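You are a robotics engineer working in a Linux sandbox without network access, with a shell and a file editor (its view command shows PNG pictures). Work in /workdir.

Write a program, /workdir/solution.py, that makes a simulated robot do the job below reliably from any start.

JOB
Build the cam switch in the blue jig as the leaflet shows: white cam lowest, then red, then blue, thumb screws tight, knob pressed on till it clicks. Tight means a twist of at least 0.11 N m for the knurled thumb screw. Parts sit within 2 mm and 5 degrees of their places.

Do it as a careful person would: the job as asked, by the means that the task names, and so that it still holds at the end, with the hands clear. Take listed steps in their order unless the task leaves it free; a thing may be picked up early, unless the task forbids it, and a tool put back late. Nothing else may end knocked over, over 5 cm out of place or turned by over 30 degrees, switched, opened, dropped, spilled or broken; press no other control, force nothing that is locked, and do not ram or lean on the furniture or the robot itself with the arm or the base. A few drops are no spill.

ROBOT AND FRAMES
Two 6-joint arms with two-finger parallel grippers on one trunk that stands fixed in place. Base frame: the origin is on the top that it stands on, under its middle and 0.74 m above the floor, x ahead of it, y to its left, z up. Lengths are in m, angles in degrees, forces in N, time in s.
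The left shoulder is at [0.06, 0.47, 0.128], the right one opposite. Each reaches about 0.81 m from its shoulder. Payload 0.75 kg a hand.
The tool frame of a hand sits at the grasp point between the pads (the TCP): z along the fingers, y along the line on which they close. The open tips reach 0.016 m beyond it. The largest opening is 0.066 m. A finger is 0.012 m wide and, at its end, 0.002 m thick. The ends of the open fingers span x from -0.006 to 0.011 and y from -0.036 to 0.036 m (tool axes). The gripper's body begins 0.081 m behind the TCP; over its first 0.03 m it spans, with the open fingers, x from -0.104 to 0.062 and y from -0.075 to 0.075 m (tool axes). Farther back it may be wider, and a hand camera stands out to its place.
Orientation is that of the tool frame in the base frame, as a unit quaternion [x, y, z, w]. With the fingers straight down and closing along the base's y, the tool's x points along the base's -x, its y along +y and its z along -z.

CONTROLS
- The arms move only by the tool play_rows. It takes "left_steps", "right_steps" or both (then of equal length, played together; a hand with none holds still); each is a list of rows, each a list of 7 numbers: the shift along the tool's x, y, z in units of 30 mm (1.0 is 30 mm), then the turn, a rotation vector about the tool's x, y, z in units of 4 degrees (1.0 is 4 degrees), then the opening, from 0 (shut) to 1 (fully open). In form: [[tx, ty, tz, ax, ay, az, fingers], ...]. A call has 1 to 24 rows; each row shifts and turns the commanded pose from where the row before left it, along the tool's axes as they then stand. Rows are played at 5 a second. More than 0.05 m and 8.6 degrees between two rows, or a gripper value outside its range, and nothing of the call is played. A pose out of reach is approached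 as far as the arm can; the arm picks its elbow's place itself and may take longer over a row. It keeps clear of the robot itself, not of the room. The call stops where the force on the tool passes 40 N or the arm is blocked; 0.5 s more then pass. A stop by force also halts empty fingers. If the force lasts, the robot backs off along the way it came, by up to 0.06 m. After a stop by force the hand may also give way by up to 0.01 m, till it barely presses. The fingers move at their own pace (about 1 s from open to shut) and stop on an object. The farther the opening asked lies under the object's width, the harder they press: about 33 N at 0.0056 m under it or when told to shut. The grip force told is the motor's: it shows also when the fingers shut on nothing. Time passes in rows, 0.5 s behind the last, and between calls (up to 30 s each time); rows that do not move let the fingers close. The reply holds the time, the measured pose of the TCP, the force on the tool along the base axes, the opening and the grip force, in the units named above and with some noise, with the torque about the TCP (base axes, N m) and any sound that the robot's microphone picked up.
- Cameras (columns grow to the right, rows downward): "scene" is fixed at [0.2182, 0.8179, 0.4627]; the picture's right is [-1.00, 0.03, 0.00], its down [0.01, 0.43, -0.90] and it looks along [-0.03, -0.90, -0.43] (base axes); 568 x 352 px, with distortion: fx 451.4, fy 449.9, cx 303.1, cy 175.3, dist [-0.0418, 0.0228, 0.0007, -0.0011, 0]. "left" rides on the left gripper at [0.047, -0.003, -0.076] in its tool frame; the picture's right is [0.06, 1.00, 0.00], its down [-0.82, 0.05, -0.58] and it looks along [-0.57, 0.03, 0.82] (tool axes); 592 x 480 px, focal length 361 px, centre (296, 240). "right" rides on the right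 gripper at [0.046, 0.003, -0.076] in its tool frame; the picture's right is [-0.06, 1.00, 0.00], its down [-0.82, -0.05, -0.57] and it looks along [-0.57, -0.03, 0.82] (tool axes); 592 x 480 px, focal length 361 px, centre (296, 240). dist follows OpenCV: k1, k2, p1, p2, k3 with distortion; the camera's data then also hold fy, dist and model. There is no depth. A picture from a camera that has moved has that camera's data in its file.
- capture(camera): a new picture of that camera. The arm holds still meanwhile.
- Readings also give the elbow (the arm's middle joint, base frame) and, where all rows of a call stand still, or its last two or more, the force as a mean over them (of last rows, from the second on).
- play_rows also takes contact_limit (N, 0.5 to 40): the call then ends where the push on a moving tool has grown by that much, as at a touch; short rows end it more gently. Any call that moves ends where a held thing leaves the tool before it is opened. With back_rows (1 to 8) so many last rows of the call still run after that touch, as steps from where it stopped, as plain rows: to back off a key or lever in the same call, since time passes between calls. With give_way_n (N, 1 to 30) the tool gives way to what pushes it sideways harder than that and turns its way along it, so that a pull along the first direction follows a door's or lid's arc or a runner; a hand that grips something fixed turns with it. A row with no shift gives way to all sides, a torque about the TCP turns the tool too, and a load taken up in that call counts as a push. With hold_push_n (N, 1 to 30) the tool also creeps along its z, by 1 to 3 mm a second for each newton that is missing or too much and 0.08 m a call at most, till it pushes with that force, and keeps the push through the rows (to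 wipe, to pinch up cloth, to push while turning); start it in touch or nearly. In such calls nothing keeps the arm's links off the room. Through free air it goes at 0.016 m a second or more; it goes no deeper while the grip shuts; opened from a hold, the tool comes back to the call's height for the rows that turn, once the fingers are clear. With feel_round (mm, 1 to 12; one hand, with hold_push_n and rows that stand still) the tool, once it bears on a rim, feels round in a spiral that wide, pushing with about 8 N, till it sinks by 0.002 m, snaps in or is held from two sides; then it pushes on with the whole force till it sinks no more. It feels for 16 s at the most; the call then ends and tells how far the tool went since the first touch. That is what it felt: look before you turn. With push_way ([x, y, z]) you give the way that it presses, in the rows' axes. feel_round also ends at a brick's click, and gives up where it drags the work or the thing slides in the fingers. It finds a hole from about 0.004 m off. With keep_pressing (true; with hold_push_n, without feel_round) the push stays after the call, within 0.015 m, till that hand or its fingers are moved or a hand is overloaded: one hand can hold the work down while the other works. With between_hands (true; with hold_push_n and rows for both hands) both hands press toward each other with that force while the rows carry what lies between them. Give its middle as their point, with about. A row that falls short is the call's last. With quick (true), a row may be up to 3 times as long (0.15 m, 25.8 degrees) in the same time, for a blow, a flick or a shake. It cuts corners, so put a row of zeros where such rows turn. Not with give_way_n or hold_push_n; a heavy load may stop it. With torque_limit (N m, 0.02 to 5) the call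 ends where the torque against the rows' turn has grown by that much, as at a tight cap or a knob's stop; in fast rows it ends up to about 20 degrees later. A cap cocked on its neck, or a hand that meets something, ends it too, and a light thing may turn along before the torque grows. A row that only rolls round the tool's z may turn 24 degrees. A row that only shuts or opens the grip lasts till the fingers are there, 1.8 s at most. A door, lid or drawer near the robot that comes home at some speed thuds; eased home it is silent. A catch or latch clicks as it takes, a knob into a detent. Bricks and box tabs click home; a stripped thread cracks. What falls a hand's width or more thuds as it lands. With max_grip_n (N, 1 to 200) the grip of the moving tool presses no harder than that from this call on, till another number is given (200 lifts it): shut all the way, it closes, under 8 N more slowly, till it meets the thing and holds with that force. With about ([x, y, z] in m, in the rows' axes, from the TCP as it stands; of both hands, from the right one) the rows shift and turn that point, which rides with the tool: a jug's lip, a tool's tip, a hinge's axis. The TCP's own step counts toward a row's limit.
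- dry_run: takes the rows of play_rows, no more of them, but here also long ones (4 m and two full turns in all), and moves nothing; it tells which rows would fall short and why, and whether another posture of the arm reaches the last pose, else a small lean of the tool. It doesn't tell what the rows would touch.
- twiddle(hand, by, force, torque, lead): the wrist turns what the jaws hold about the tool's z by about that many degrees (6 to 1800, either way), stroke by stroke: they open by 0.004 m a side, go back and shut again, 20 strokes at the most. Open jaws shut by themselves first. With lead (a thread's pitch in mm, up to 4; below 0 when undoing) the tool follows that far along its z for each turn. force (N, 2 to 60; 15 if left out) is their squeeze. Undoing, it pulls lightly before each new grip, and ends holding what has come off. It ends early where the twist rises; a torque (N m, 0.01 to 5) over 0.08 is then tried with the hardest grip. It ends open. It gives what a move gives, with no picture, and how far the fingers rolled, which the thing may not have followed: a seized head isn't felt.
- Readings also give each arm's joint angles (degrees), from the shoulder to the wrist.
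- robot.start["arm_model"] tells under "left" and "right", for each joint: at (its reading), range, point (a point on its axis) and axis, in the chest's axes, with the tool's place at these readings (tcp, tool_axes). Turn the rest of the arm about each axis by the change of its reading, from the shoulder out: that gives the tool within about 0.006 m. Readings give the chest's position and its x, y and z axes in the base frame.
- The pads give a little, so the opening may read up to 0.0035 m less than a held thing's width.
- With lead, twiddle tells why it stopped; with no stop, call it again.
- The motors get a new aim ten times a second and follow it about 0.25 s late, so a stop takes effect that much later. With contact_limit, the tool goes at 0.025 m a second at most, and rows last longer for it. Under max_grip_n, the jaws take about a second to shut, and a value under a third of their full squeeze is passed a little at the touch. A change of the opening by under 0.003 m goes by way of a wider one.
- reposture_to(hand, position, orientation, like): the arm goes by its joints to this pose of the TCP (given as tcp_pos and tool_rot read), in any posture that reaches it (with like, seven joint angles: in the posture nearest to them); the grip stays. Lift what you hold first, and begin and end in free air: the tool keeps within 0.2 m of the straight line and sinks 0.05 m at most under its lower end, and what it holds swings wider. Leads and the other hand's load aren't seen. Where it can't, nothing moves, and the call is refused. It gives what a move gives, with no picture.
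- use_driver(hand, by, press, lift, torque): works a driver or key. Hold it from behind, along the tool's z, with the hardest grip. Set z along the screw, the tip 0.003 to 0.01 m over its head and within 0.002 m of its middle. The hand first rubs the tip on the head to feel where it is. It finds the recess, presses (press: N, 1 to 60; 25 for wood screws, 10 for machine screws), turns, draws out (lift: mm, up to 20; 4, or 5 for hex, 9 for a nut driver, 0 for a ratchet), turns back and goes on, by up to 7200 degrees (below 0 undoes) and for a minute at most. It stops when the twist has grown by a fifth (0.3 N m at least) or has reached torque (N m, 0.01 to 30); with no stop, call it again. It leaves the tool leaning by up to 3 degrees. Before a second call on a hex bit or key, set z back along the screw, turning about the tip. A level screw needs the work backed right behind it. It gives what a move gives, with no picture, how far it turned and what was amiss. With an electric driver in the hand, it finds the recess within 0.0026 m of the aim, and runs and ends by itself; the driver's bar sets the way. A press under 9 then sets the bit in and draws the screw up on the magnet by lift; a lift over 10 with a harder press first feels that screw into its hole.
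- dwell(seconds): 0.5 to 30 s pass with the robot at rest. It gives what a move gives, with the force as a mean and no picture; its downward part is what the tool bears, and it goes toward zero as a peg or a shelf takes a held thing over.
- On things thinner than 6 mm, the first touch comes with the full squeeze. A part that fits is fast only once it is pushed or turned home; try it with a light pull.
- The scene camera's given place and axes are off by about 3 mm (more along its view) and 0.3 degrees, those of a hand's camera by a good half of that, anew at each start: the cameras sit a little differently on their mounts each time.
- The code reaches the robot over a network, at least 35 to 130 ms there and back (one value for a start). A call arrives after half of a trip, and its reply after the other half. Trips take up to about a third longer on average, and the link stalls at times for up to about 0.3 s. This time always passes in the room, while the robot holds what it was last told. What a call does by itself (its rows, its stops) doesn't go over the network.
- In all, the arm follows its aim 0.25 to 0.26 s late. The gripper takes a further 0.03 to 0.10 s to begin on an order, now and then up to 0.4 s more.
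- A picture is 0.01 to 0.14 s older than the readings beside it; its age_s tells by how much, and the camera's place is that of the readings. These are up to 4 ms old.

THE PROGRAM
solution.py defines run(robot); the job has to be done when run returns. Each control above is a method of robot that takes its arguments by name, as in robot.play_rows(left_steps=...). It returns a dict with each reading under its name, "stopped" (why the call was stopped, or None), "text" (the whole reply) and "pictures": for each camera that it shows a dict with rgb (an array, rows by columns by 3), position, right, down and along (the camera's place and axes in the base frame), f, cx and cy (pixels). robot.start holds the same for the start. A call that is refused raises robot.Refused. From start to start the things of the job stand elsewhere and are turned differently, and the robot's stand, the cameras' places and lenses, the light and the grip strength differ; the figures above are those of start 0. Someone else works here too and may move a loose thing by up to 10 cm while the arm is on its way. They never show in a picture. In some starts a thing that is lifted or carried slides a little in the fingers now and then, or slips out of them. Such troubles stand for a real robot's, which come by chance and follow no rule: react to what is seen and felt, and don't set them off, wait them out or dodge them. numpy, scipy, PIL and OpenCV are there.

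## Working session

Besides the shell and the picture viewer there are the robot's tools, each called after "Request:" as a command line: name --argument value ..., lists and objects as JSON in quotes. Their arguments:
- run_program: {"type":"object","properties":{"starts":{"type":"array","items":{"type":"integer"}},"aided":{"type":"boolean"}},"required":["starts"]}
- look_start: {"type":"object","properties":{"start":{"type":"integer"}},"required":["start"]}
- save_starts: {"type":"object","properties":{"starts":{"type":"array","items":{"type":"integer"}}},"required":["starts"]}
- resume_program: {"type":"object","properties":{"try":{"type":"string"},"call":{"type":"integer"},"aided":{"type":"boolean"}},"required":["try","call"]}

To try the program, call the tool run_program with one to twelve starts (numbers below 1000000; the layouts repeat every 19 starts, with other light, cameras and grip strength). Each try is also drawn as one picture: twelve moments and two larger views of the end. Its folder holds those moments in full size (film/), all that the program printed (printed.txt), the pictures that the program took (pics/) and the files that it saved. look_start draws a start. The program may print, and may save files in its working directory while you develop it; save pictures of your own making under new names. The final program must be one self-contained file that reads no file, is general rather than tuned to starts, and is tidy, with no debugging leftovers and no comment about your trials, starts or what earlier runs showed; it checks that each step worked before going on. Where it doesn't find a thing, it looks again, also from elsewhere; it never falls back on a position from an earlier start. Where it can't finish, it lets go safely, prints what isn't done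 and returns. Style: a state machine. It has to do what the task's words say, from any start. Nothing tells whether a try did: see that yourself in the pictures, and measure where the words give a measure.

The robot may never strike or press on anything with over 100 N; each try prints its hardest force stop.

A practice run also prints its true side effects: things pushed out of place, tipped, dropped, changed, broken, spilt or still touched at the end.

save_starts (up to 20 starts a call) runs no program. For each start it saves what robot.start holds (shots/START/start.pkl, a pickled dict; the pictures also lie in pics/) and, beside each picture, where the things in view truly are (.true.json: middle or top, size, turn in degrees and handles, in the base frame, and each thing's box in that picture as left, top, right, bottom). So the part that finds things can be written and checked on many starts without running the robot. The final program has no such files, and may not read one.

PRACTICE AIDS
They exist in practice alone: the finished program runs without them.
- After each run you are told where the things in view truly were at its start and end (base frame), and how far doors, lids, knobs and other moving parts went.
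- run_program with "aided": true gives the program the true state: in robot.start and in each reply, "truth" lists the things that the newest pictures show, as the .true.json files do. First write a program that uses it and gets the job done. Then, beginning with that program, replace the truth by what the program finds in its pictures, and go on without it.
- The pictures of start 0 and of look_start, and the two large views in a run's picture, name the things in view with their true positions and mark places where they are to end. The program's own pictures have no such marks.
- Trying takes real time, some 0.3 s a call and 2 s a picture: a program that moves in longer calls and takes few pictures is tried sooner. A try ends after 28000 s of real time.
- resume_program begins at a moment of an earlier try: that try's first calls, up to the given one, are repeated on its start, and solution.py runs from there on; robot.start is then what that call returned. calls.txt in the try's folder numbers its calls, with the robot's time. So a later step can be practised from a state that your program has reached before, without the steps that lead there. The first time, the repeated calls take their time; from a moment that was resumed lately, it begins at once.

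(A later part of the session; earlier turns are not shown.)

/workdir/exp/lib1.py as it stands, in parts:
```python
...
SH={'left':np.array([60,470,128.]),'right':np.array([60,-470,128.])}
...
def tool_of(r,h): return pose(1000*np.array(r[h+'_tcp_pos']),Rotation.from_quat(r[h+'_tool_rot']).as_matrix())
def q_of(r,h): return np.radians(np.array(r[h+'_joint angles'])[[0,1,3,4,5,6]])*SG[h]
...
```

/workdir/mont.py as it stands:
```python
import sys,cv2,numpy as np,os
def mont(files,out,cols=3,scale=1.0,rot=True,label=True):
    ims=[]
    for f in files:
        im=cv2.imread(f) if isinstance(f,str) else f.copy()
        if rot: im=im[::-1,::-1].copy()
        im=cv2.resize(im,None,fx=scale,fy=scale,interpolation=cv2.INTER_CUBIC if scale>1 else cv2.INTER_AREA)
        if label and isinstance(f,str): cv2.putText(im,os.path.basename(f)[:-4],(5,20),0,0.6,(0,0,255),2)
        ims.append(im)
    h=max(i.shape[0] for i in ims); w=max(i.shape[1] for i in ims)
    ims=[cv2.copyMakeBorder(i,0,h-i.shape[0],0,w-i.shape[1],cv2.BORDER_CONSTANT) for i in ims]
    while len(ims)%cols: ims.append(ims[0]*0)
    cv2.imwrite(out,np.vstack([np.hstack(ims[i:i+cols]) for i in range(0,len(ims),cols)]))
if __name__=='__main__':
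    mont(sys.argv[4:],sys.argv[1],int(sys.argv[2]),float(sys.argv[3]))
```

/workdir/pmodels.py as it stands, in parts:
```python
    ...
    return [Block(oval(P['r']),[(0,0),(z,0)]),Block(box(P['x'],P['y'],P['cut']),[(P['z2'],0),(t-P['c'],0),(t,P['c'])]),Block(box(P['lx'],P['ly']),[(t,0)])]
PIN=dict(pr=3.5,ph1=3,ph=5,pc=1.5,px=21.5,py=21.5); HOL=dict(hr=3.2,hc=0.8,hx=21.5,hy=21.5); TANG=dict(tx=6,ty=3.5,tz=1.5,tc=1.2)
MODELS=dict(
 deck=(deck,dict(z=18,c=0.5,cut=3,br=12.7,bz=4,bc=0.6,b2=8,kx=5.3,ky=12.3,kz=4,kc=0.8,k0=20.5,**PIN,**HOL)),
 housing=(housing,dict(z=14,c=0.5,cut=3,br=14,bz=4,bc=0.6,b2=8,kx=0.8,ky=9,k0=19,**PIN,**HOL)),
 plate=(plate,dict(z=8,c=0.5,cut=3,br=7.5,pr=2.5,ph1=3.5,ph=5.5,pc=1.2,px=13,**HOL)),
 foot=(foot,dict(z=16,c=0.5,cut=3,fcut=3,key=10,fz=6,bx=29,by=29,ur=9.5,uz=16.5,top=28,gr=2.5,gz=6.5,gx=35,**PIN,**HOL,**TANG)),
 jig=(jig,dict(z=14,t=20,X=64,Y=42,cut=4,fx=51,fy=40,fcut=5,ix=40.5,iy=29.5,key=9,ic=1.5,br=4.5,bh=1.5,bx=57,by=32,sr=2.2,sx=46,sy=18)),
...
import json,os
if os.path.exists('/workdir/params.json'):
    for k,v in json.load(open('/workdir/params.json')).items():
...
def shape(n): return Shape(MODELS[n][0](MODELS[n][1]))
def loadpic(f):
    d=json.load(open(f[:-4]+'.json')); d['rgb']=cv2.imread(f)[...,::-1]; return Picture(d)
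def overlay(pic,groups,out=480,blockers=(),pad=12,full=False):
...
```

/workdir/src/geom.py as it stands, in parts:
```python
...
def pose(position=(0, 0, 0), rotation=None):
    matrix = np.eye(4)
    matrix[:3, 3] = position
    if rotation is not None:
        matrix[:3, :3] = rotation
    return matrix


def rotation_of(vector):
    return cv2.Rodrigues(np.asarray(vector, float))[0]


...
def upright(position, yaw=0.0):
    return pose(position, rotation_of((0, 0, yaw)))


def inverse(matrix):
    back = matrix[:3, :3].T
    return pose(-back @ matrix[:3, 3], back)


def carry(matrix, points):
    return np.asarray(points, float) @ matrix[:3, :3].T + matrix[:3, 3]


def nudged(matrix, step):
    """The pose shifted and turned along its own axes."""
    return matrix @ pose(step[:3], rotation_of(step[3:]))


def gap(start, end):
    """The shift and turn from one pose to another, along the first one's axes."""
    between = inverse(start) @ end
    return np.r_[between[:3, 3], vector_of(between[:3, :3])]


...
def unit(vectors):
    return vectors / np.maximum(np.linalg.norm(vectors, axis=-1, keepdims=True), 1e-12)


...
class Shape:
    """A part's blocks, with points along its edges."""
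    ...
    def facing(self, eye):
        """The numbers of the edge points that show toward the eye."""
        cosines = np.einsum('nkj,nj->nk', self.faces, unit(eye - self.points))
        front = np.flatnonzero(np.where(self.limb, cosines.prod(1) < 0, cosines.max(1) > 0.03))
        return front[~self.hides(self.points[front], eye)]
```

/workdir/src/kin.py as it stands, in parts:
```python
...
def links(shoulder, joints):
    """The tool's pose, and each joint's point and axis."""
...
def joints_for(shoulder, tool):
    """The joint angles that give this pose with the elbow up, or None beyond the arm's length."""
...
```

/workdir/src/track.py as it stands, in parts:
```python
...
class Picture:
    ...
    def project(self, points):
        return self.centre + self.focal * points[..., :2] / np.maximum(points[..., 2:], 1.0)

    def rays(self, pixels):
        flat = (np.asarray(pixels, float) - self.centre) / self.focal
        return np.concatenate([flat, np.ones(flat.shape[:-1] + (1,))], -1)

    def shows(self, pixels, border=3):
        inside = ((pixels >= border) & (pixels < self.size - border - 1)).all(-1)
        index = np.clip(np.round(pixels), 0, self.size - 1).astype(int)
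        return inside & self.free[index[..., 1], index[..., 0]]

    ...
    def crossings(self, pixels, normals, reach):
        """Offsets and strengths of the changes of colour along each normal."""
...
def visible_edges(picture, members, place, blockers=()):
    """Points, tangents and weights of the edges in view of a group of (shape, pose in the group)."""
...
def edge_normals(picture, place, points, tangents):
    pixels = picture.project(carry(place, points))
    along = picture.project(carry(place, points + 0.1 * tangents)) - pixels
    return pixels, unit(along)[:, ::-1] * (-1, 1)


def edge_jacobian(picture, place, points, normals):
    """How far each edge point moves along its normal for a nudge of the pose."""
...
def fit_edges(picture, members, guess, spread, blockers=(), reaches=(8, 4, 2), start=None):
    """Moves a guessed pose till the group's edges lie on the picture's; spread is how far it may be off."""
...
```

```bash
cd /workdir; cut -c1-330 runs/006_start0/printed.txt; python3 - <<'EOF'
exec(open('src/geom.py').read());exec(open('src/kin.py').read());exec(open('src/track.py').read());exec(open('exp/lib1.py').read())
np.set_printoptions(linewidth=200,suppress=True,precision=2)
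L=pickle.load(open('runs/006_start0/log.pkl','rb'))
L=[l for l in L if l[0]!='capture']
h='right'; q0=None
for n,k,r,c in L[-39:]:
    qc=joints_for(SH[h],c[h]); T=tool_of(r,h); q=q_of(r,h)
    P,pts,ax=links(SH[h],q)
    F=np.array(r[h+'_wrist_force']); M=np.array(r[h+'_wrist_torque'])
    tau=np.array([a@(np.cross((P[:3,3]-p)/1000,F)+M) for a,p in zip(ax,pts)])
    if q0 is None: q0=qc
    print(n[:4],'cmd',np.degrees(qc-q0),'err',np.degrees(q-qc),'tau',tau)
EOF
```

```text
{'stopped': None, 'text': 'every row is in reach', 'every row is in reach': '', 'truth': [{'name': 'switch foot', 'centre': [0.183, -0.086, 0.014], 'size': [0.08, 0.058, 0.028], 'yaw': 89.0, 'tilt': 0, 'foot_top_z': [0.0, 0.028]}, {'name': 'contact deck', 'centre': [0.175, -0.185, 0.012], 'size': [0.058, 0.058, 0.023], 'yaw': 73
{'stopped': None, 'text': 'every row is in reach', 'every row is in reach': '', 'truth': [{'name': 'switch foot', 'centre': [0.183, -0.086, 0.014], 'size': [0.08, 0.058, 0.028], 'yaw': 89.0, 'tilt': 0, 'foot_top_z': [0.0, 0.028]}, {'name': 'contact deck', 'centre': [0.175, -0.185, 0.012], 'size': [0.058, 0.058, 0.023], 'yaw': 73
play cmd [0. 0. 0. 0. 0. 0.] err [ 0.12 -0.21  0.52 -1.    0.09  0.33] tau [ 0.58 -1.55 -1.3   0.09 -0.06 -0.06]
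play cmd [ 0.15  0.15 -0.15  0.3   0.25  0.3 ] err [ 0.07 -0.26  0.67 -1.3  -0.26  0.33] tau [-0.34 -1.72 -1.25 -0.24  0.08 -0.04]
play cmd [ 0.3  0.3 -0.3  0.6  0.5  0.6] err [-0.08 -0.31  0.82 -1.1  -0.51  0.23] tau [-0.29 -1.5  -0.74 -0.23  0.21 -0.02]
play cmd [ 0.45  0.45 -0.45  0.9   0.75  0.9 ] err [ 0.07 -0.06  0.97 -1.4  -0.26  0.73] tau [-0.08  0.47  3.15 -0.02  1.86 -0.01]
play cmd [ 0.6  0.6 -0.6  1.2  1.   1.2] err [-0.08 -0.11  1.12 -1.2  -0.51  0.43] tau [-0.38  0.09  1.51 -0.24  1.01  0.  ]
play cmd [ 0.75  0.75 -0.75  1.5   1.25  1.5 ] err [-0.23  0.04  1.07 -1.1  -0.26  0.13] tau [-0.3   1.06  3.87 -0.19  2.18 -0.01]
play cmd [ 0.9  0.9 -0.9  1.8  1.5  1.8] err [-0.08 -0.11  1.22 -1.4  -0.51  0.63] tau [ 0.27  0.57  3.37  0.02  2.15 -0.05]
play cmd [ 1.05  1.05 -1.05  2.1   1.75  2.1 ] err [-0.13 -0.06  1.17 -1.2  -0.36  0.33] tau [-0.14  0.6   3.67 -0.19  2.22  0.  ]
play cmd [ 1.2  1.2 -1.2  2.4  2.   2.4] err [-0.28 -0.11  1.22 -1.   -0.61  0.03] tau [ 0.16  0.64  3.43 -0.02  2.07 -0.  ]
play cmd [ 1.05  1.05 -1.05  2.1   1.75  2.1 ] err [-0.03  0.14  0.97 -1.   -0.26  0.53] tau [-0.5   1.04  3.92 -0.06  2.19  0.05]
play cmd [ 0.9  0.9 -0.9  1.8  1.5  1.8] err [ 0.12  0.29  0.82 -1.   -0.41  0.53] tau [-0.13 -0.53 -0.75  0.09 -0.07  0.06]
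play cmd [ 0.75  0.75 -0.75  1.5   1.25  1.5 ] err [ 0.17  0.44  0.67 -0.7  -0.16  0.63] tau [-0.15  0.67  1.79  0.09  1.09  0.06]
play cmd [ 0.6  0.6 -0.6  1.2  1.   1.2] err [ 0.12  0.59  0.52 -0.6  -0.11  0.33] tau [-0.06 -0.38 -0.69  0.14 -0.08  0.05]
play cmd [ 0.45  0.45 -0.45  0.9   0.75  0.9 ] err [ 0.27  0.74  0.37 -1.1  -0.26  0.73] tau [-0.15 -0.89 -2.47  0.06 -1.23  0.05]
play cmd [ 0.3  0.3 -0.3  0.6  0.5  0.6] err [ 0.32  0.89  0.42 -1.   -0.21  0.53] tau [ 0.12 -0.66 -3.27  0.15 -1.87  0.05]
play cmd [ 0.15  0.15 -0.15  0.3   0.25  0.3 ] err [ 0.27  1.04  0.27 -0.9   0.04  0.63] tau [-0.19  0.19 -1.24  0.08 -0.97  0.05]
play cmd [ 0. -0.  0.  0. -0.  0.] err [ 0.22  1.19  0.32 -0.8  -0.11  0.33] tau [ 0.17 -0.29 -3.66  0.16 -2.36  0.05]
play cmd [-0.15 -0.15  0.15 -0.3  -0.25 -0.3 ] err [ 0.07  1.34  0.27 -1.1  -0.06  0.53] tau [ 0.12  0.02 -3.81  0.1  -2.58  0.01]
play cmd [-0.3 -0.3  0.3 -0.6 -0.5 -0.6] err [ 0.12  1.39  0.22 -0.9   0.09  0.73] tau [ 0.48  0.18 -3.28  0.26 -2.3   0.05]
play cmd [-0.45 -0.45  0.45 -0.9  -0.75 -0.9 ] err [-0.03  1.54  0.17 -0.8   0.24  0.43] tau [-0.16  0.68 -2.78  0.01 -2.22  0.03]
play cmd [-0.6 -0.6  0.6 -1.2 -1.  -1.2] err [ 0.12  1.39  0.52 -1.1  -0.21  0.53] tau [ 0.53  0.2  -4.15  0.23 -2.88  0.04]
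play cmd [-0.75 -0.75  0.75 -1.5  -1.25 -1.5 ] err [ 0.07  1.54  0.37 -0.8   0.04  0.53] tau [-0.06  0.22 -3.36  0.07 -2.38  0.06]
play cmd [-0.9 -0.9  0.9 -1.8 -1.5 -1.8] err [ 0.22  1.59  0.22 -1.1   0.29  0.73] tau [-0.09  0.43 -3.31  0.04 -2.51  0.08]
play cmd [-1.05 -1.05  1.05 -2.1  -1.75 -2.1 ] err [ 0.17  1.44  0.37 -0.9  -0.06  0.33] tau [-0.11  0.27 -3.92 -0.04 -2.73  0.06]
play cmd [-1.2 -1.2  1.2 -2.4 -2.  -2.4] err [ 0.12  1.49  0.32 -0.8   0.09  0.53] tau [-0.02  0.34 -3.21  0.08 -2.36  0.06]
play cmd [-1.05 -1.05  1.05 -2.1  -1.75 -2.1 ] err [-0.03  1.34  0.57 -1.1  -0.16  0.23] tau [-0.11  0.12 -3.91 -0.05 -2.65  0.02]
play cmd [-0.9 -0.9  0.9 -1.8 -1.5 -1.8] err [-0.18  1.19  0.72 -1.2  -0.41  0.43] tau [ 0.09  0.23 -2.39 -0.19 -1.73 -0.1 ]
play cmd [-0.75 -0.75  0.75 -1.5  -1.25 -1.5 ] err [-0.13  1.04  0.87 -1.4  -0.46  0.13] tau [-0.31  1.46  0.69 -0.22 -0.34 -0.06]
play cmd [-0.6 -0.6  0.6 -1.2 -1.  -1.2] err [-0.28  0.89  1.02 -1.1  -0.41  0.23] tau [-0.13  1.24  0.97 -0.15 -0.08 -0.05]
play cmd [-0.45 -0.45  0.45 -0.9  -0.75 -0.9 ] err [-0.13  0.64  1.07 -1.3  -0.56  0.03] tau [-0.51  1.48  2.15 -0.3   0.65 -0.05]
play cmd [-0.3 -0.3  0.3 -0.6 -0.5 -0.6] err [-0.08  0.49  1.22 -1.5  -0.71  0.33] tau [-0.17  1.44  1.7  -0.16  0.5  -0.07]
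play cmd [-0.15 -0.15  0.15 -0.3  -0.25 -0.3 ] err [-0.23  0.34  1.27 -1.2  -0.66  0.33] tau [-0.59  1.49  3.38 -0.25  1.57 -0.04]
play cmd [ 0. -0.  0.  0. -0.  0.] err [-0.08  0.19  1.12 -1.5  -0.51  0.23] tau [-0.15  1.46  3.88 -0.13  1.94 -0.04]
play cmd [ 0.15  0.15 -0.15  0.3   0.25  0.3 ] err [-0.23  0.04  1.27 -1.3  -0.56  0.13] tau [-0.33  1.06  3.38 -0.24  1.74 -0.06]
play cmd [ 0.3  0.3 -0.3  0.6  0.5  0.6] err [-0.28 -0.01  1.32 -1.   -0.61  0.23] tau [-0.15  0.87  3.87 -0.16  2.2  -0.04]
play cmd [ 0.45  0.45 -0.45  0.9   0.75  0.9 ] err [-0.03 -0.06  1.27 -1.3  -0.46  0.23] tau [ 0.07  1.07  3.95 -0.06  2.2  -0.08]
play cmd [ 0.6  0.6 -0.6  1.2  1.   1.2] err [-0.18 -0.11  1.42 -1.1  -0.61  0.13] tau [-0.63  0.97  3.76 -0.39  2.11 -0.05]
dwel cmd [ 0.6  0.6 -0.6  1.2  1.   1.2] err [-0.18 -0.11  1.32 -1.1  -0.61  0.13] tau [-0.13  0.77  3.4  -0.16  1.94 -0.05]
dwel cmd [ 0.6  0.6 -0.6  1.2  1.   1.2] err [-0.18 -0.01  1.22 -1.1  -0.61  0.13] tau [-0.18  0.37  2.27 -0.14  1.36 -0.02]
```

```bash
cd /workdir; cat >> src/track.py <<'EOF'


def slopes_of(picture):
    """For eight directions, how sharply the colour changes along it, near each pixel."""
    if not hasattr(picture, 'slopes'):
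        dx = cv2.Sobel(picture.tone, cv2.CV_32F, 1, 0, scale=1 / 8)
        dy = cv2.Sobel(picture.tone, cv2.CV_32F, 0, 1, scale=1 / 8)
        xx, xy, yy = (dx * dx).mean(2), (dx * dy).mean(2), (dy * dy).mean(2)
        size, direction = np.sqrt(xx + yy), 0.5 * np.arctan2(2 * xy, xx - yy)
        size = np.minimum(1, np.maximum(0, size - 1) / 5) * picture.free
        picture.slopes = np.array([
            cv2.GaussianBlur(cv2.dilate((size * np.cos(direction - k * np.pi / 8) ** 8).astype(np.float32),
                                        np.ones((3, 3))), (0, 0), 0.8) for k in range(8)])
    return picture.slopes


def slide(picture, members, place, radius, blockers=()):
    """The best shift of a group's edges across the picture: its score and the pose turned about the camera."""
    points, tangents, weights = visible_edges(picture, members, place, blockers)
    if len(points) < 8:
        return 0.0, place
    some = slice(None, None, max(1, len(points) // 150))
    pixels, normals = edge_normals(picture, place, points[some], tangents[some])
    bins = np.round(np.arctan2(normals[:, 1], normals[:, 0]) * 8 / np.pi).astype(int) % 8
    slopes = np.pad(slopes_of(picture), ((0, 0), (radius, radius), (radius, radius)))
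    votes = np.zeros((2 * radius + 1, 2 * radius + 1), np.float32)
    for (u, v), k, weight in zip(np.round(pixels).astype(int), bins, weights[some]):
        votes += weight * slopes[k, v:v + 2 * radius + 1, u:u + 2 * radius + 1]
    shift = np.array(np.unravel_index(votes.argmax(), votes.shape))[::-1] - radius
    before, after = unit(picture.rays([pixels.mean(0), pixels.mean(0) + shift]))
    return votes.max() / weights[some].sum(), pose(rotation=rotation_of(np.cross(before, after))) @ place
EOF
cat > shapefit.py <<'EOF'
import sys,glob,pickle
from pmodels import *
from mont import mont
I=np.eye(4)
FM=np.zeros((480,592),np.uint8)
def fingermask(pic):
    m=np.zeros((480,592),np.uint8)
    for poly in ([(0,205),(180,145),(194,197),(100,480),(0,480)],[(592,170),(416,142),(405,190),(500,480),(592,480)]):
        cv2.fillPoly(m,[np.array(poly)],1)
    pic.free=m==0
A='runs/005_start0/pics/%03d_right.png'; B='runs/005_start10/pics/%03d_right.png'
C=sorted(glob.glob('runs/006_start0/pics/*_right.png'))[1:]
Bs=sorted(glob.glob('runs/005_start10/pics/*_right.png'))[1:]
def near(files,c,dmax):
    o=[]
    for f in files:
        p=loadpic(f); s=carry(inverse(p.told),np.array([c]))[0]; u=p.project(s)
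        if 0<s[2] and np.linalg.norm(s)<dmax and 170<u[0]<420 and 40<u[1]<400: o.append(f)
    return o
def V(files,x,y,yaw,dmax=200): return [(f,upright((x,y,0),np.radians(yaw))) for f in near(files,(x,y,10),dmax)]
VIEWS=dict(
 deck=lambda:V([A%i for i in (4,7,9,11)],87,-296,94),
 housing=lambda:V(C[5:17],296,-182,75),
 foot=lambda:V(C[5:17],183,-86,89),
 plate=lambda:V(C[5:17]+[A%19],-22,-256,86),
 jig=lambda:V([A%i for i in (40,42,47)]+C[-3:-1],114,-14,88,260)+V([B%i for i in (98,101,103)],184,10,-103,280),
 white=lambda:V(Bs,71,-41,-39), red=lambda:V(Bs,160,-162,-143), blue=lambda:V(Bs,22,-187,-53),
 star=lambda:V(Bs,-14,-267,-67), bridge=lambda:V(Bs,78,-236,-81)+V(Bs,119,-47,-56),
 ring=lambda:V(Bs,198,-271,None or 0), knob=lambda:V(Bs,272,-267,0))
def init(name):
    sh=shape(name); out=[]
    for f,T in VIEWS[name]():
        pic=loadpic(f); fingermask(pic); best=[]
        for dy in (range(0,180,10) if name in('ring','knob') else (-12,-8,-4,0,4,8,12)):
          for dz in (-6,0,6):
            g=inverse(pic.told)@T@upright((0,0,dz),np.radians(dy))
            best.append(slide(pic,[(sh,I)],g,45))
        best.sort(key=lambda b:-b[0])
        fits=[fit_edges(pic,[(sh,I)],g,[5,5,5,.05,.05,.1],reaches=(6,4,2)) for s,g in best[:5]]
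        ft=max(fits,key=lambda f:f.score); out.append([pic,ft.place,f,ft.score])
    return out
def bundle(name,views,fixed=(),iters=(5,4,3,2,2,2),sig=1.0,rotprior=.03):
    fn,P=MODELS[name]; keys=[k for k in P if k not in fixed]; P0=dict(P); g0=[v[1].copy() for v in views]
    for reach in iters:
      sh=Shape(fn(P)); dP=[]
      for k in keys:
          Q=dict(P); Q[k]+=1e-3
          try: dP.append((Shape(fn(Q),counts=sh.counts).points-sh.points)/1e-3)
          except ValueError:
              Q[k]-=2e-3; dP.append(-(Shape(fn(Q),counts=sh.counts).points-sh.points)/1e-3)
      dP=np.array(dP); n=len(keys); N=n+6*len(views); dat=[]
      for i,(pic,T,f,_) in enumerate(views):
          idx=sh.facing(inverse(T)[:3,3]); idx=idx[pic.shows(pic.project(carry(T,sh.points[idx])))]
          px,nr=edge_normals(pic,T,sh.points[idx],sh.tangents[idx]); off,st=pic.crossings(px,nr,reach)
          J=edge_jacobian(pic,T,sh.points[idx],nr); Jf=np.zeros((len(idx),N)); Jf[:,:n]=np.einsum('nj,knj->nk',J[:,:3],dP[:,idx]); Jf[:,n+6*i:n+6*i+6]=J
          dat.append((Jf,off,st,sh.weights[idx]))
      J,off,st,w=[np.concatenate(x) for x in zip(*dat)]
      pr=np.r_[[1/(sig*(10 if k=='turn' else 1))**2 for k in keys],np.tile([.01,.01,.01,1/rotprior**2,1/rotprior**2,1],len(views))]
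      cur=np.r_[[P[k]-P0[k] for k in keys],np.concatenate([gap(g,v[1]) for g,v in zip(g0,views)])]
      x=np.zeros(N)
      for width in np.geomspace(reach/1.5,max(.5,reach/4),8):
          mis=off-(J@x)[:,None]; lk=st/(st+6)*np.exp(-.5*(mis/width)**2); tot=lk.sum(1); m=(lk*mis).sum(1)/(tot+1e-9); tr=w*tot/(tot+.15)
          H=J.T@(J*tr[:,None])+np.diag(pr); x+=np.linalg.solve(H,J.T@(tr*m)-pr*(cur+x))
      for k,d in zip(keys,x): P[k]+=d
      for i,v in enumerate(views): v[1]=nudged(v[1],x[n+6*i:n+6*i+6])
    sd=np.sqrt(np.diag(np.linalg.inv(H)))*.5
    print(name,' '.join(f'{k}={P[k]:.2f}({s:.2f})' for k,s in zip(keys,sd)),'rms',np.sqrt((tr*m*m).sum()/tr.sum()).round(2))
def store(name):
    d=json.load(open('params.json')) if os.path.exists('params.json') else {}
    d[name]=MODELS[name][1]; json.dump(d,open('params.json','w'))
FIX=dict(jig=('ix',),white=('top',),red=('top',),blue=('top',),star=('top',),knob=('top','y'),ring=('r',),bridge=('y',),foot=())
if __name__=='__main__':
    ims=[]
    for name in sys.argv[2:]:
        views=init(name); print([(v[2][-13:-10],round(v[3],2)) for v in views])
        if sys.argv[1]!='show':
            bundle(name,views,FIX.get(name,()))
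            if sys.argv[1]=='store': store(name)
        sh=shape(name); ims+=[overlay(v[0],[([(sh,I)],v[1])]) for v in views[:4]]
    mont(ims,'v/a.png',4,rot=False)
EOF
time python3 shapefit.py fit deck housing foot plate
```

```text
[('004', 0.61), ('007', 0.6), ('009', 0.58), ('011', 0.57)]
deck z=16.98(0.11) c=-0.11(0.01) cut=3.04(0.03) br=12.90(0.01) bz=2.64(0.12) bc=0.02(0.02) b2=7.85(0.03) kx=5.29(0.01) ky=12.30(0.01) kz=3.25(0.12) kc=0.03(0.01) k0=21.01(0.01) pr=3.71(0.02) ph1=3.55(0.07) ph=5.73(0.08) pc=1.51(0.03) px=21.01(0.02) py=21.00(0.02) hr=3.13(0.02) hc=0.04(0.03) hx=20.97(0.02) hy=20.98(0.02) rms 0.33
[('020', 0.54), ('023', 0.56), ('027', 0.54), ('030', 0.62)]
housing z=13.53(0.07) c=0.00(0.01) cut=2.81(0.03) br=15.02(0.01) bz=2.75(0.08) bc=0.53(0.02) b2=7.89(0.03) kx=0.00(0.02) ky=9.00(0.49) k0=17.70(0.02) pr=3.74(0.02) ph1=3.20(0.07) ph=5.28(0.08) pc=1.51(0.03) px=21.04(0.03) py=21.12(0.02) hr=3.08(0.02) hc=0.16(0.03) hx=21.00(0.03) hy=20.98(0.03) rms 0.4
[('034', 0.62), ('037', 0.61), ('041', 0.62), ('044', 0.6)]
foot z=16.04(0.07) c=-0.00(0.01) cut=3.01(0.03) fcut=1.48(0.06) key=9.20(0.05) fz=5.35(0.07) bx=28.84(0.02) by=28.99(0.02) ur=10.10(0.02) uz=16.59(0.08) top=25.25(0.09) gr=2.76(0.03) gz=6.75(0.11) gx=34.56(0.04) pr=3.70(0.02) ph1=3.30(0.07) ph=5.45(0.08) pc=1.48(0.03) px=21.02(0.02) py=20.99(0.02) hr=2.85(0.02) hc=0.13(0.03) hx=20.90(0.03) hy=20.93(0.03) tx=5.98(0.03) ty=3.53(0.03) tz=0.32(0.12) tc=-0.06(0.03) rms 0.35
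[('048', 0.71), ('051', 0.67), ('055', 0.77), ('058', 0.76), ('019', 0.72)]
plate z=7.77(0.05) c=0.02(0.01) cut=3.01(0.03) br=7.47(0.02) pr=2.57(0.02) ph1=3.77(0.07) ph=5.20(0.09) pc=1.24(0.04) px=13.99(0.02) hr=3.20(0.02) hc=0.97(0.02) hx=21.01(0.02) hy=21.05(0.02) rms 0.26
real	0m28.743s
user	0m30.296s
sys	0m1.447s
```

View /workdir/v/a.png

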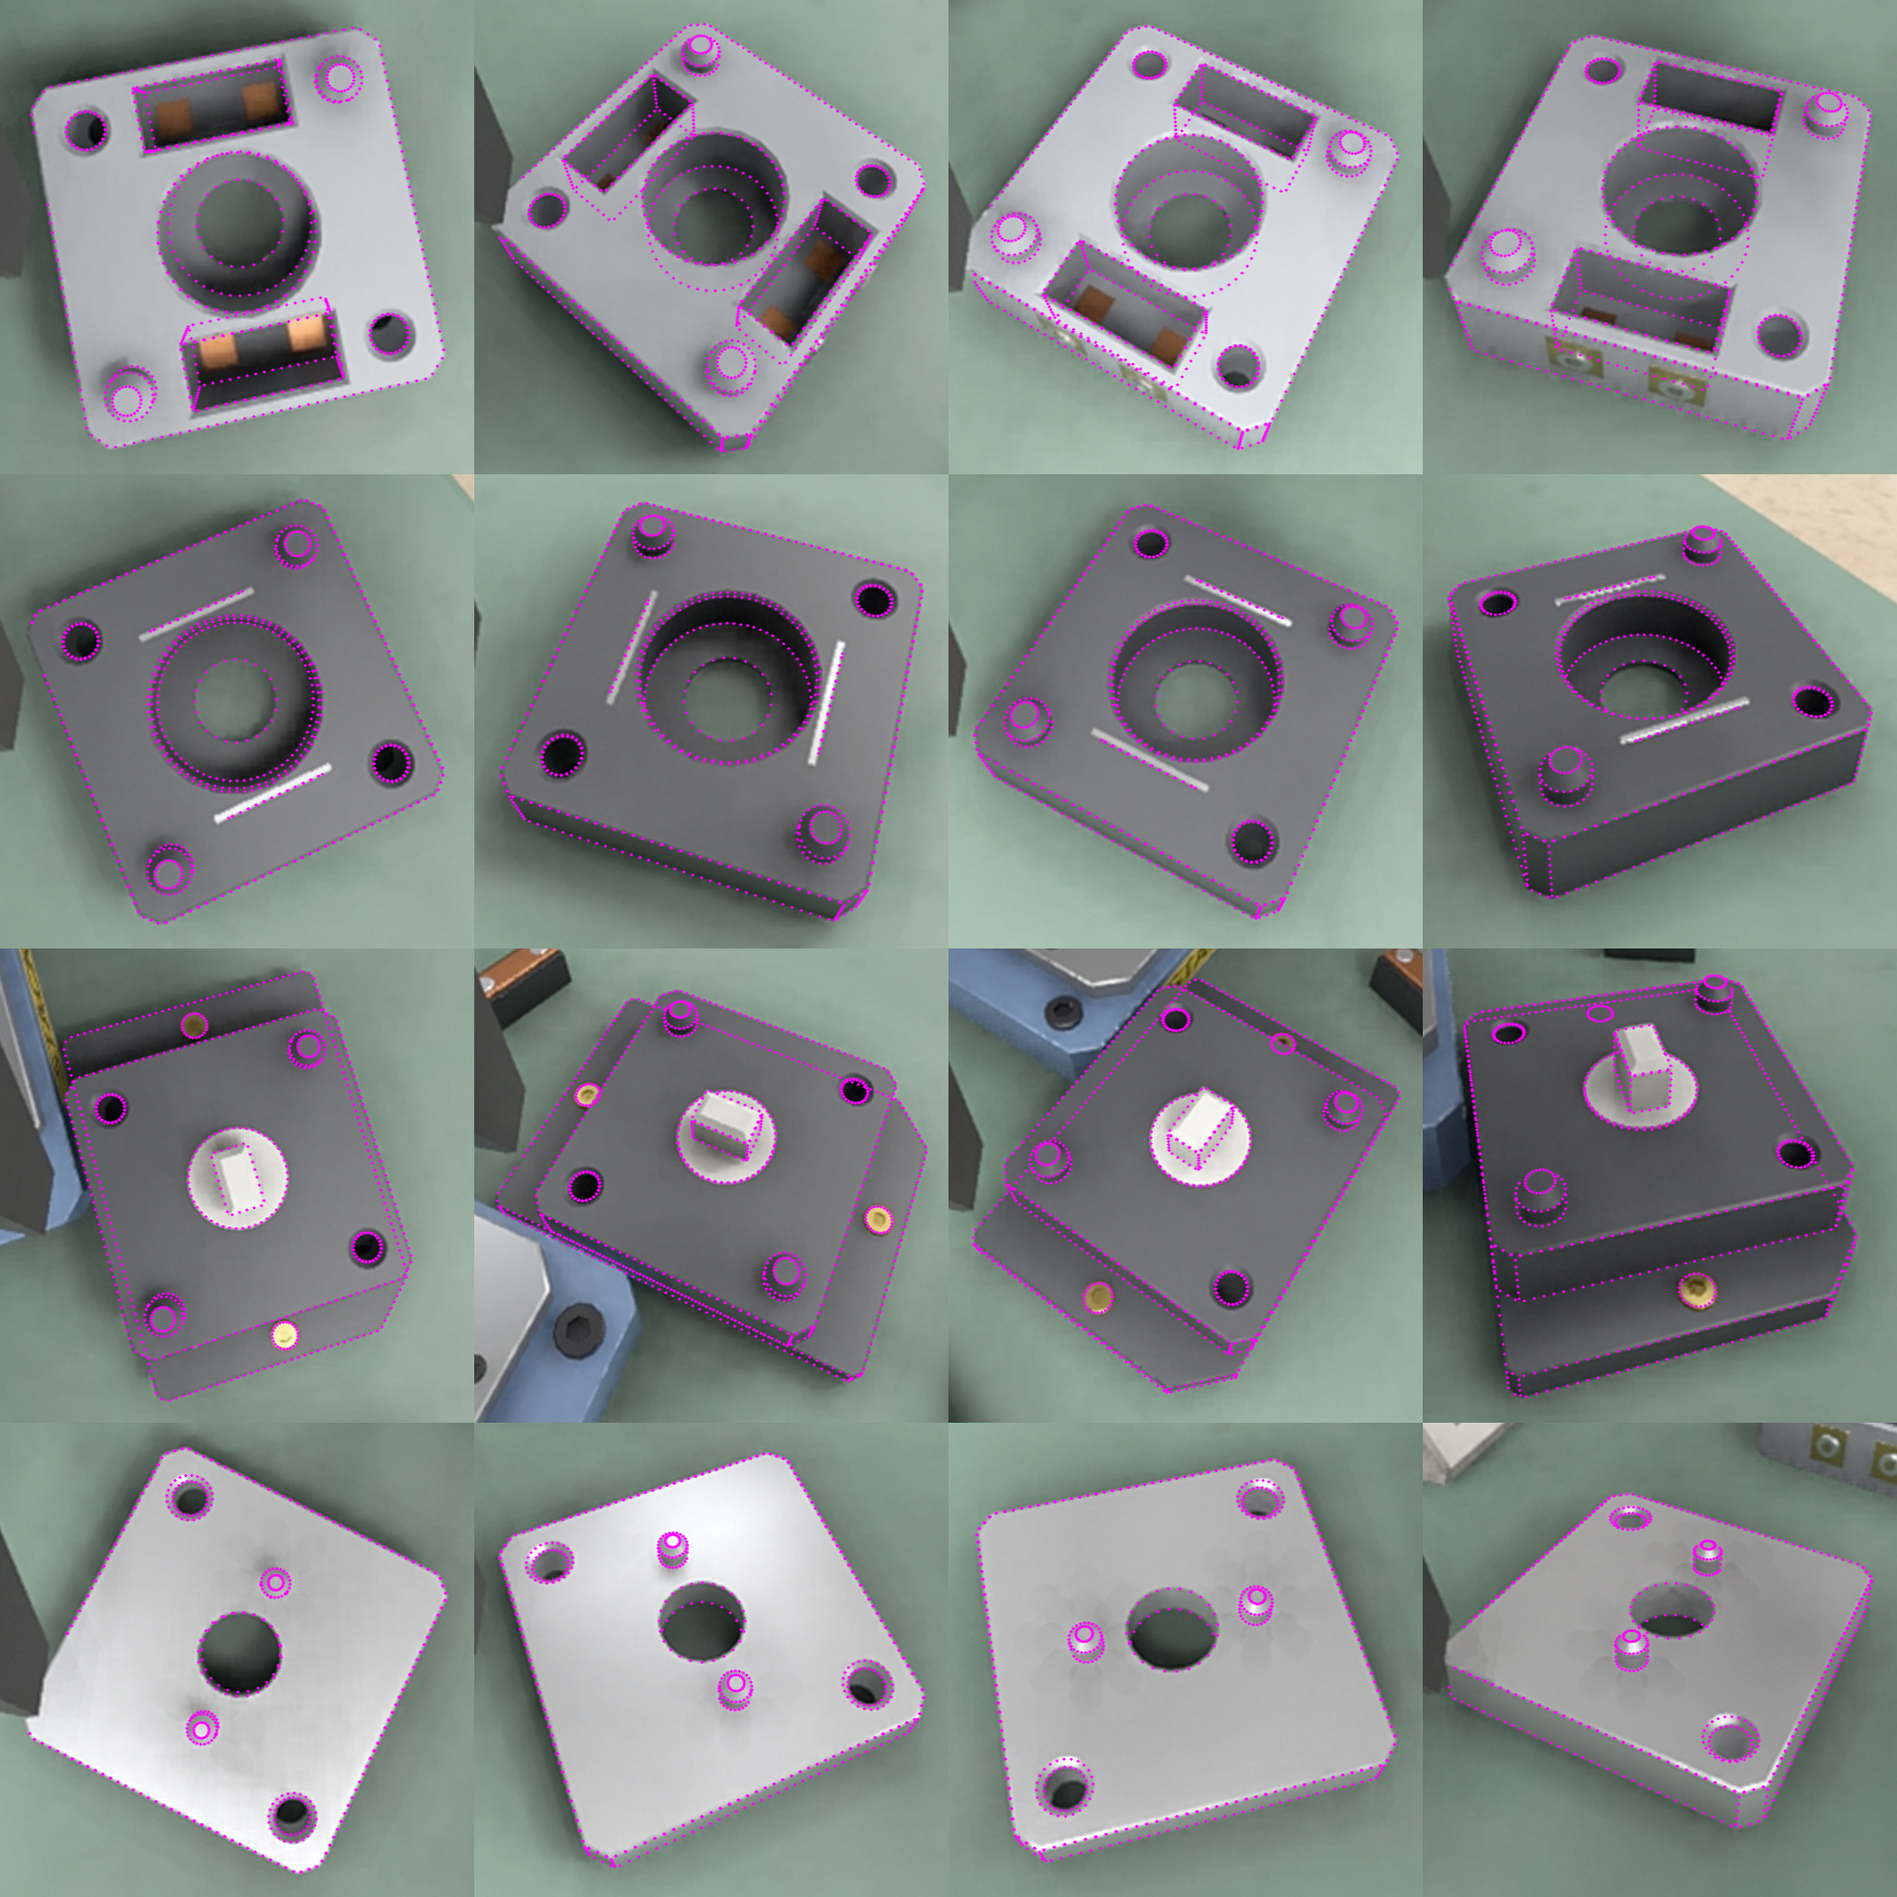

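```bash
cd /workdir; python3 - <<'EOF'
s=open('pmodels.py').read()
s=s.replace("PIN=dict(pr=3.5,ph1=3,ph=5,pc=1.5,px=21.5,py=21.5); HOL=dict(hr=3.2,hc=0.8,hx=21.5,hy=21.5); TANG=dict(tx=6,ty=3.5,tz=1.5,tc=1.2)","PIN=dict(pr=3.75,ph1=3.4,ph=5.5,pc=1.5,px=21,py=21); HOL=dict(hr=3.1,hc=1,hx=21,hy=21); TANG=dict(tx=6,ty=3.5,tz=2,tc=1.2)")
s=s.replace("z=18,c=0.5,cut=3,br=12.7,bz=4,bc=0.6,b2=8,kx=5.3,ky=12.3,kz=4,kc=0.8,k0=20.5","z=17,c=0.5,cut=3,br=12.9,bz=3,bc=0.6,b2=8,kx=5.3,ky=12.3,kz=3,kc=0.8,k0=21")
s=s.replace("br=14,bz=4,bc=0.6,b2=8,kx=0.8,ky=9,k0=19","br=15,bz=3,bc=0.6,b2=8,kx=0.6,ky=11,k0=18")
s=s.replace("fcut=3,key=10,fz=6,bx=29,by=29,ur=9.5,uz=16.5,top=28","fcut=1.5,key=9,fz=5.5,bx=29,by=29,ur=10,uz=16.5,top=27.5").replace("px=13,","px=14,")
open('pmodels.py','w').write(s)
s=open('shapefit.py').read()
s=s.replace("bundle(name,views,FIX.get(name,()))","bundle(name,views,FIX.get(name,())+('c','hc','bc','kc','sc','tc','tz'))")
open('shapefit.py','w').write(s)
EOF
time python3 shapefit.py fit deck housing foot plate;  time python3 shapefit.py fit jig white red blue; cp v/a.png v/b.png; python3 shapefit.py fit star bridge ring knob
```

```text
[('004', 0.69), ('007', 0.69), ('009', 0.67), ('011', 0.69)]
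deck z=16.96(0.11) cut=3.20(0.03) br=12.84(0.01) bz=1.93(0.12) b2=7.79(0.03) kx=5.26(0.01) ky=12.23(0.01) kz=2.30(0.12) k0=20.90(0.01) pr=3.78(0.02) ph1=2.79(0.06) ph=4.80(0.08) pc=1.60(0.03) px=20.92(0.02) py=20.84(0.02) hr=3.14(0.01) hx=20.90(0.02) hy=20.88(0.02) rms 0.38
[('020', 0.71), ('023', 0.72), ('027', 0.7), ('030', 0.71)]
housing z=13.51(0.06) cut=2.98(0.03) br=14.92(0.01) bz=2.47(0.08) b2=7.87(0.03) kx=0.00(0.01) ky=11.00(0.49) k0=17.61(0.02) pr=3.75(0.02) ph1=2.92(0.06) ph=5.00(0.07) pc=1.55(0.03) px=20.94(0.02) py=20.95(0.02) hr=3.13(0.02) hx=20.98(0.02) hy=20.97(0.02) rms 0.35
[('034', 0.74), ('037', 0.71), ('041', 0.73), ('044', 0.75)]
foot z=16.56(0.07) cut=3.14(0.03) fcut=1.48(0.06) key=9.16(0.05) fz=5.33(0.07) bx=28.97(0.02) by=29.12(0.02) ur=10.13(0.02) uz=16.58(0.08) top=27.02(0.09) gr=2.76(0.03) gz=6.68(0.11) gx=34.56(0.04) pr=3.76(0.02) ph1=2.84(0.07) ph=4.98(0.08) pc=1.54(0.03) px=20.98(0.02) py=20.96(0.02) hr=2.92(0.02) hx=20.97(0.03) hy=21.00(0.03) tx=5.99(0.03) ty=3.54(0.02) rms 0.36
[('048', 0.79), ('051', 0.75), ('055', 0.83), ('058', 0.82), ('019', 0.78)]
plate z=8.09(0.05) cut=3.10(0.03) br=7.42(0.02) pr=2.61(0.02) ph1=3.26(0.06) ph=4.67(0.09) pc=1.29(0.04) px=13.95(0.02) hr=3.15(0.01) hx=20.93(0.02) hy=20.92(0.02) rms 0.38
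[('040', 0.71), ('042', 0.63), ('047', 0.67), ('108', 0.67), ('113', 0.76), ('098', 0.57), ('101', 0.61), ('103', 0.47)]
jig z=15.46(0.06) t=21.41(0.06) X=64.22(0.02) Y=42.12(0.02) cut=5.03(0.03) fx=50.04(0.02) fy=39.03(0.02) fcut=5.97(0.03) iy=29.52(0.01) key=9.32(0.03) ic=1.52(0.01) br=4.43(0.01) bh=1.50(0.04) bx=57.16(0.02) by=30.14(0.02) sr=2.06(0.02) sx=45.76(0.03) sy=18.13(0.03) rms 0.34
[('053', 0.81), ('055', 0.79), ('058', 0.71), ('060', 0.72)]
white z=13.76(0.08) a=12.13(0.12) b=9.97(0.10) turn=0.24(0.70) tx=6.04(0.06) ty=3.44(0.04) rms 0.36
[('041', 0.8), ('043', 0.79), ('046', 0.81), ('048', 0.87)]
red z=14.16(0.09) a=12.18(0.12) b=9.81(0.09) turn=58.85(0.65) tx=5.96(0.06) ty=3.44(0.04) rms 0.37
[('007', 0.79), ('017', 0.75), ('019', 0.8), ('022', 0.77), ('024', 0.86)]
blue z=13.86(0.07) a=12.05(0.10) b=9.86(0.07) turn=121.85(0.60) tx=5.87(0.05) ty=3.35(0.03) rms 0.37
[('005', 0.75), ('007', 0.72), ('009', 0.73), ('012', 0.63)]
star z=10.14(0.07) a=13.78(0.07) b=11.27(0.06) r=6.92(0.04) sz=29.25(0.07) tx=5.82(0.04) ty=3.40(0.02) rms 0.31
[('017', 0.79), ('029', 0.88), ('031', 0.8), ('034', 0.79), ('036', 0.73), ('053', 0.67), ('055', 0.8), ('058', 0.65), ('060', 0.74)]
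bridge x=4.54(0.02) z=13.39(0.13) cx=3.51(0.02) cy=11.46(0.04) cz=13.59(0.13) r=3.19(0.02) rz=13.88(0.14) ry=9.17(0.03) rms 0.44
[('065', 0.84), ('067', 0.8), ('070', 0.8), ('072', 0.76), ('077', 0.79)]
ring z=7.94(0.07) h=7.66(0.02) ix=2.49(0.48) iy=0.00(0.03) i0=14.99(0.48) o0=16.18(0.03) o1=2.20(0.03) o2=2.19(0.03) rms 0.3
[('065', 0.68), ('067', 0.73), ('072', 0.88), ('077', 0.67), ('079', 0.71), ('082', 0.72), ('084', 0.77)]
knob z=11.49(0.09) z2=12.24(0.10) r=12.03(0.03) x=6.21(0.02) cut=3.62(0.03) lx=1.04(0.02) ly=18.59(0.08) rms 0.39
real	0m25.036s
user	0m26.956s
sys	0m1.135s

real	0m19.377s
user	0m19.300s
sys	0m1.011s
```

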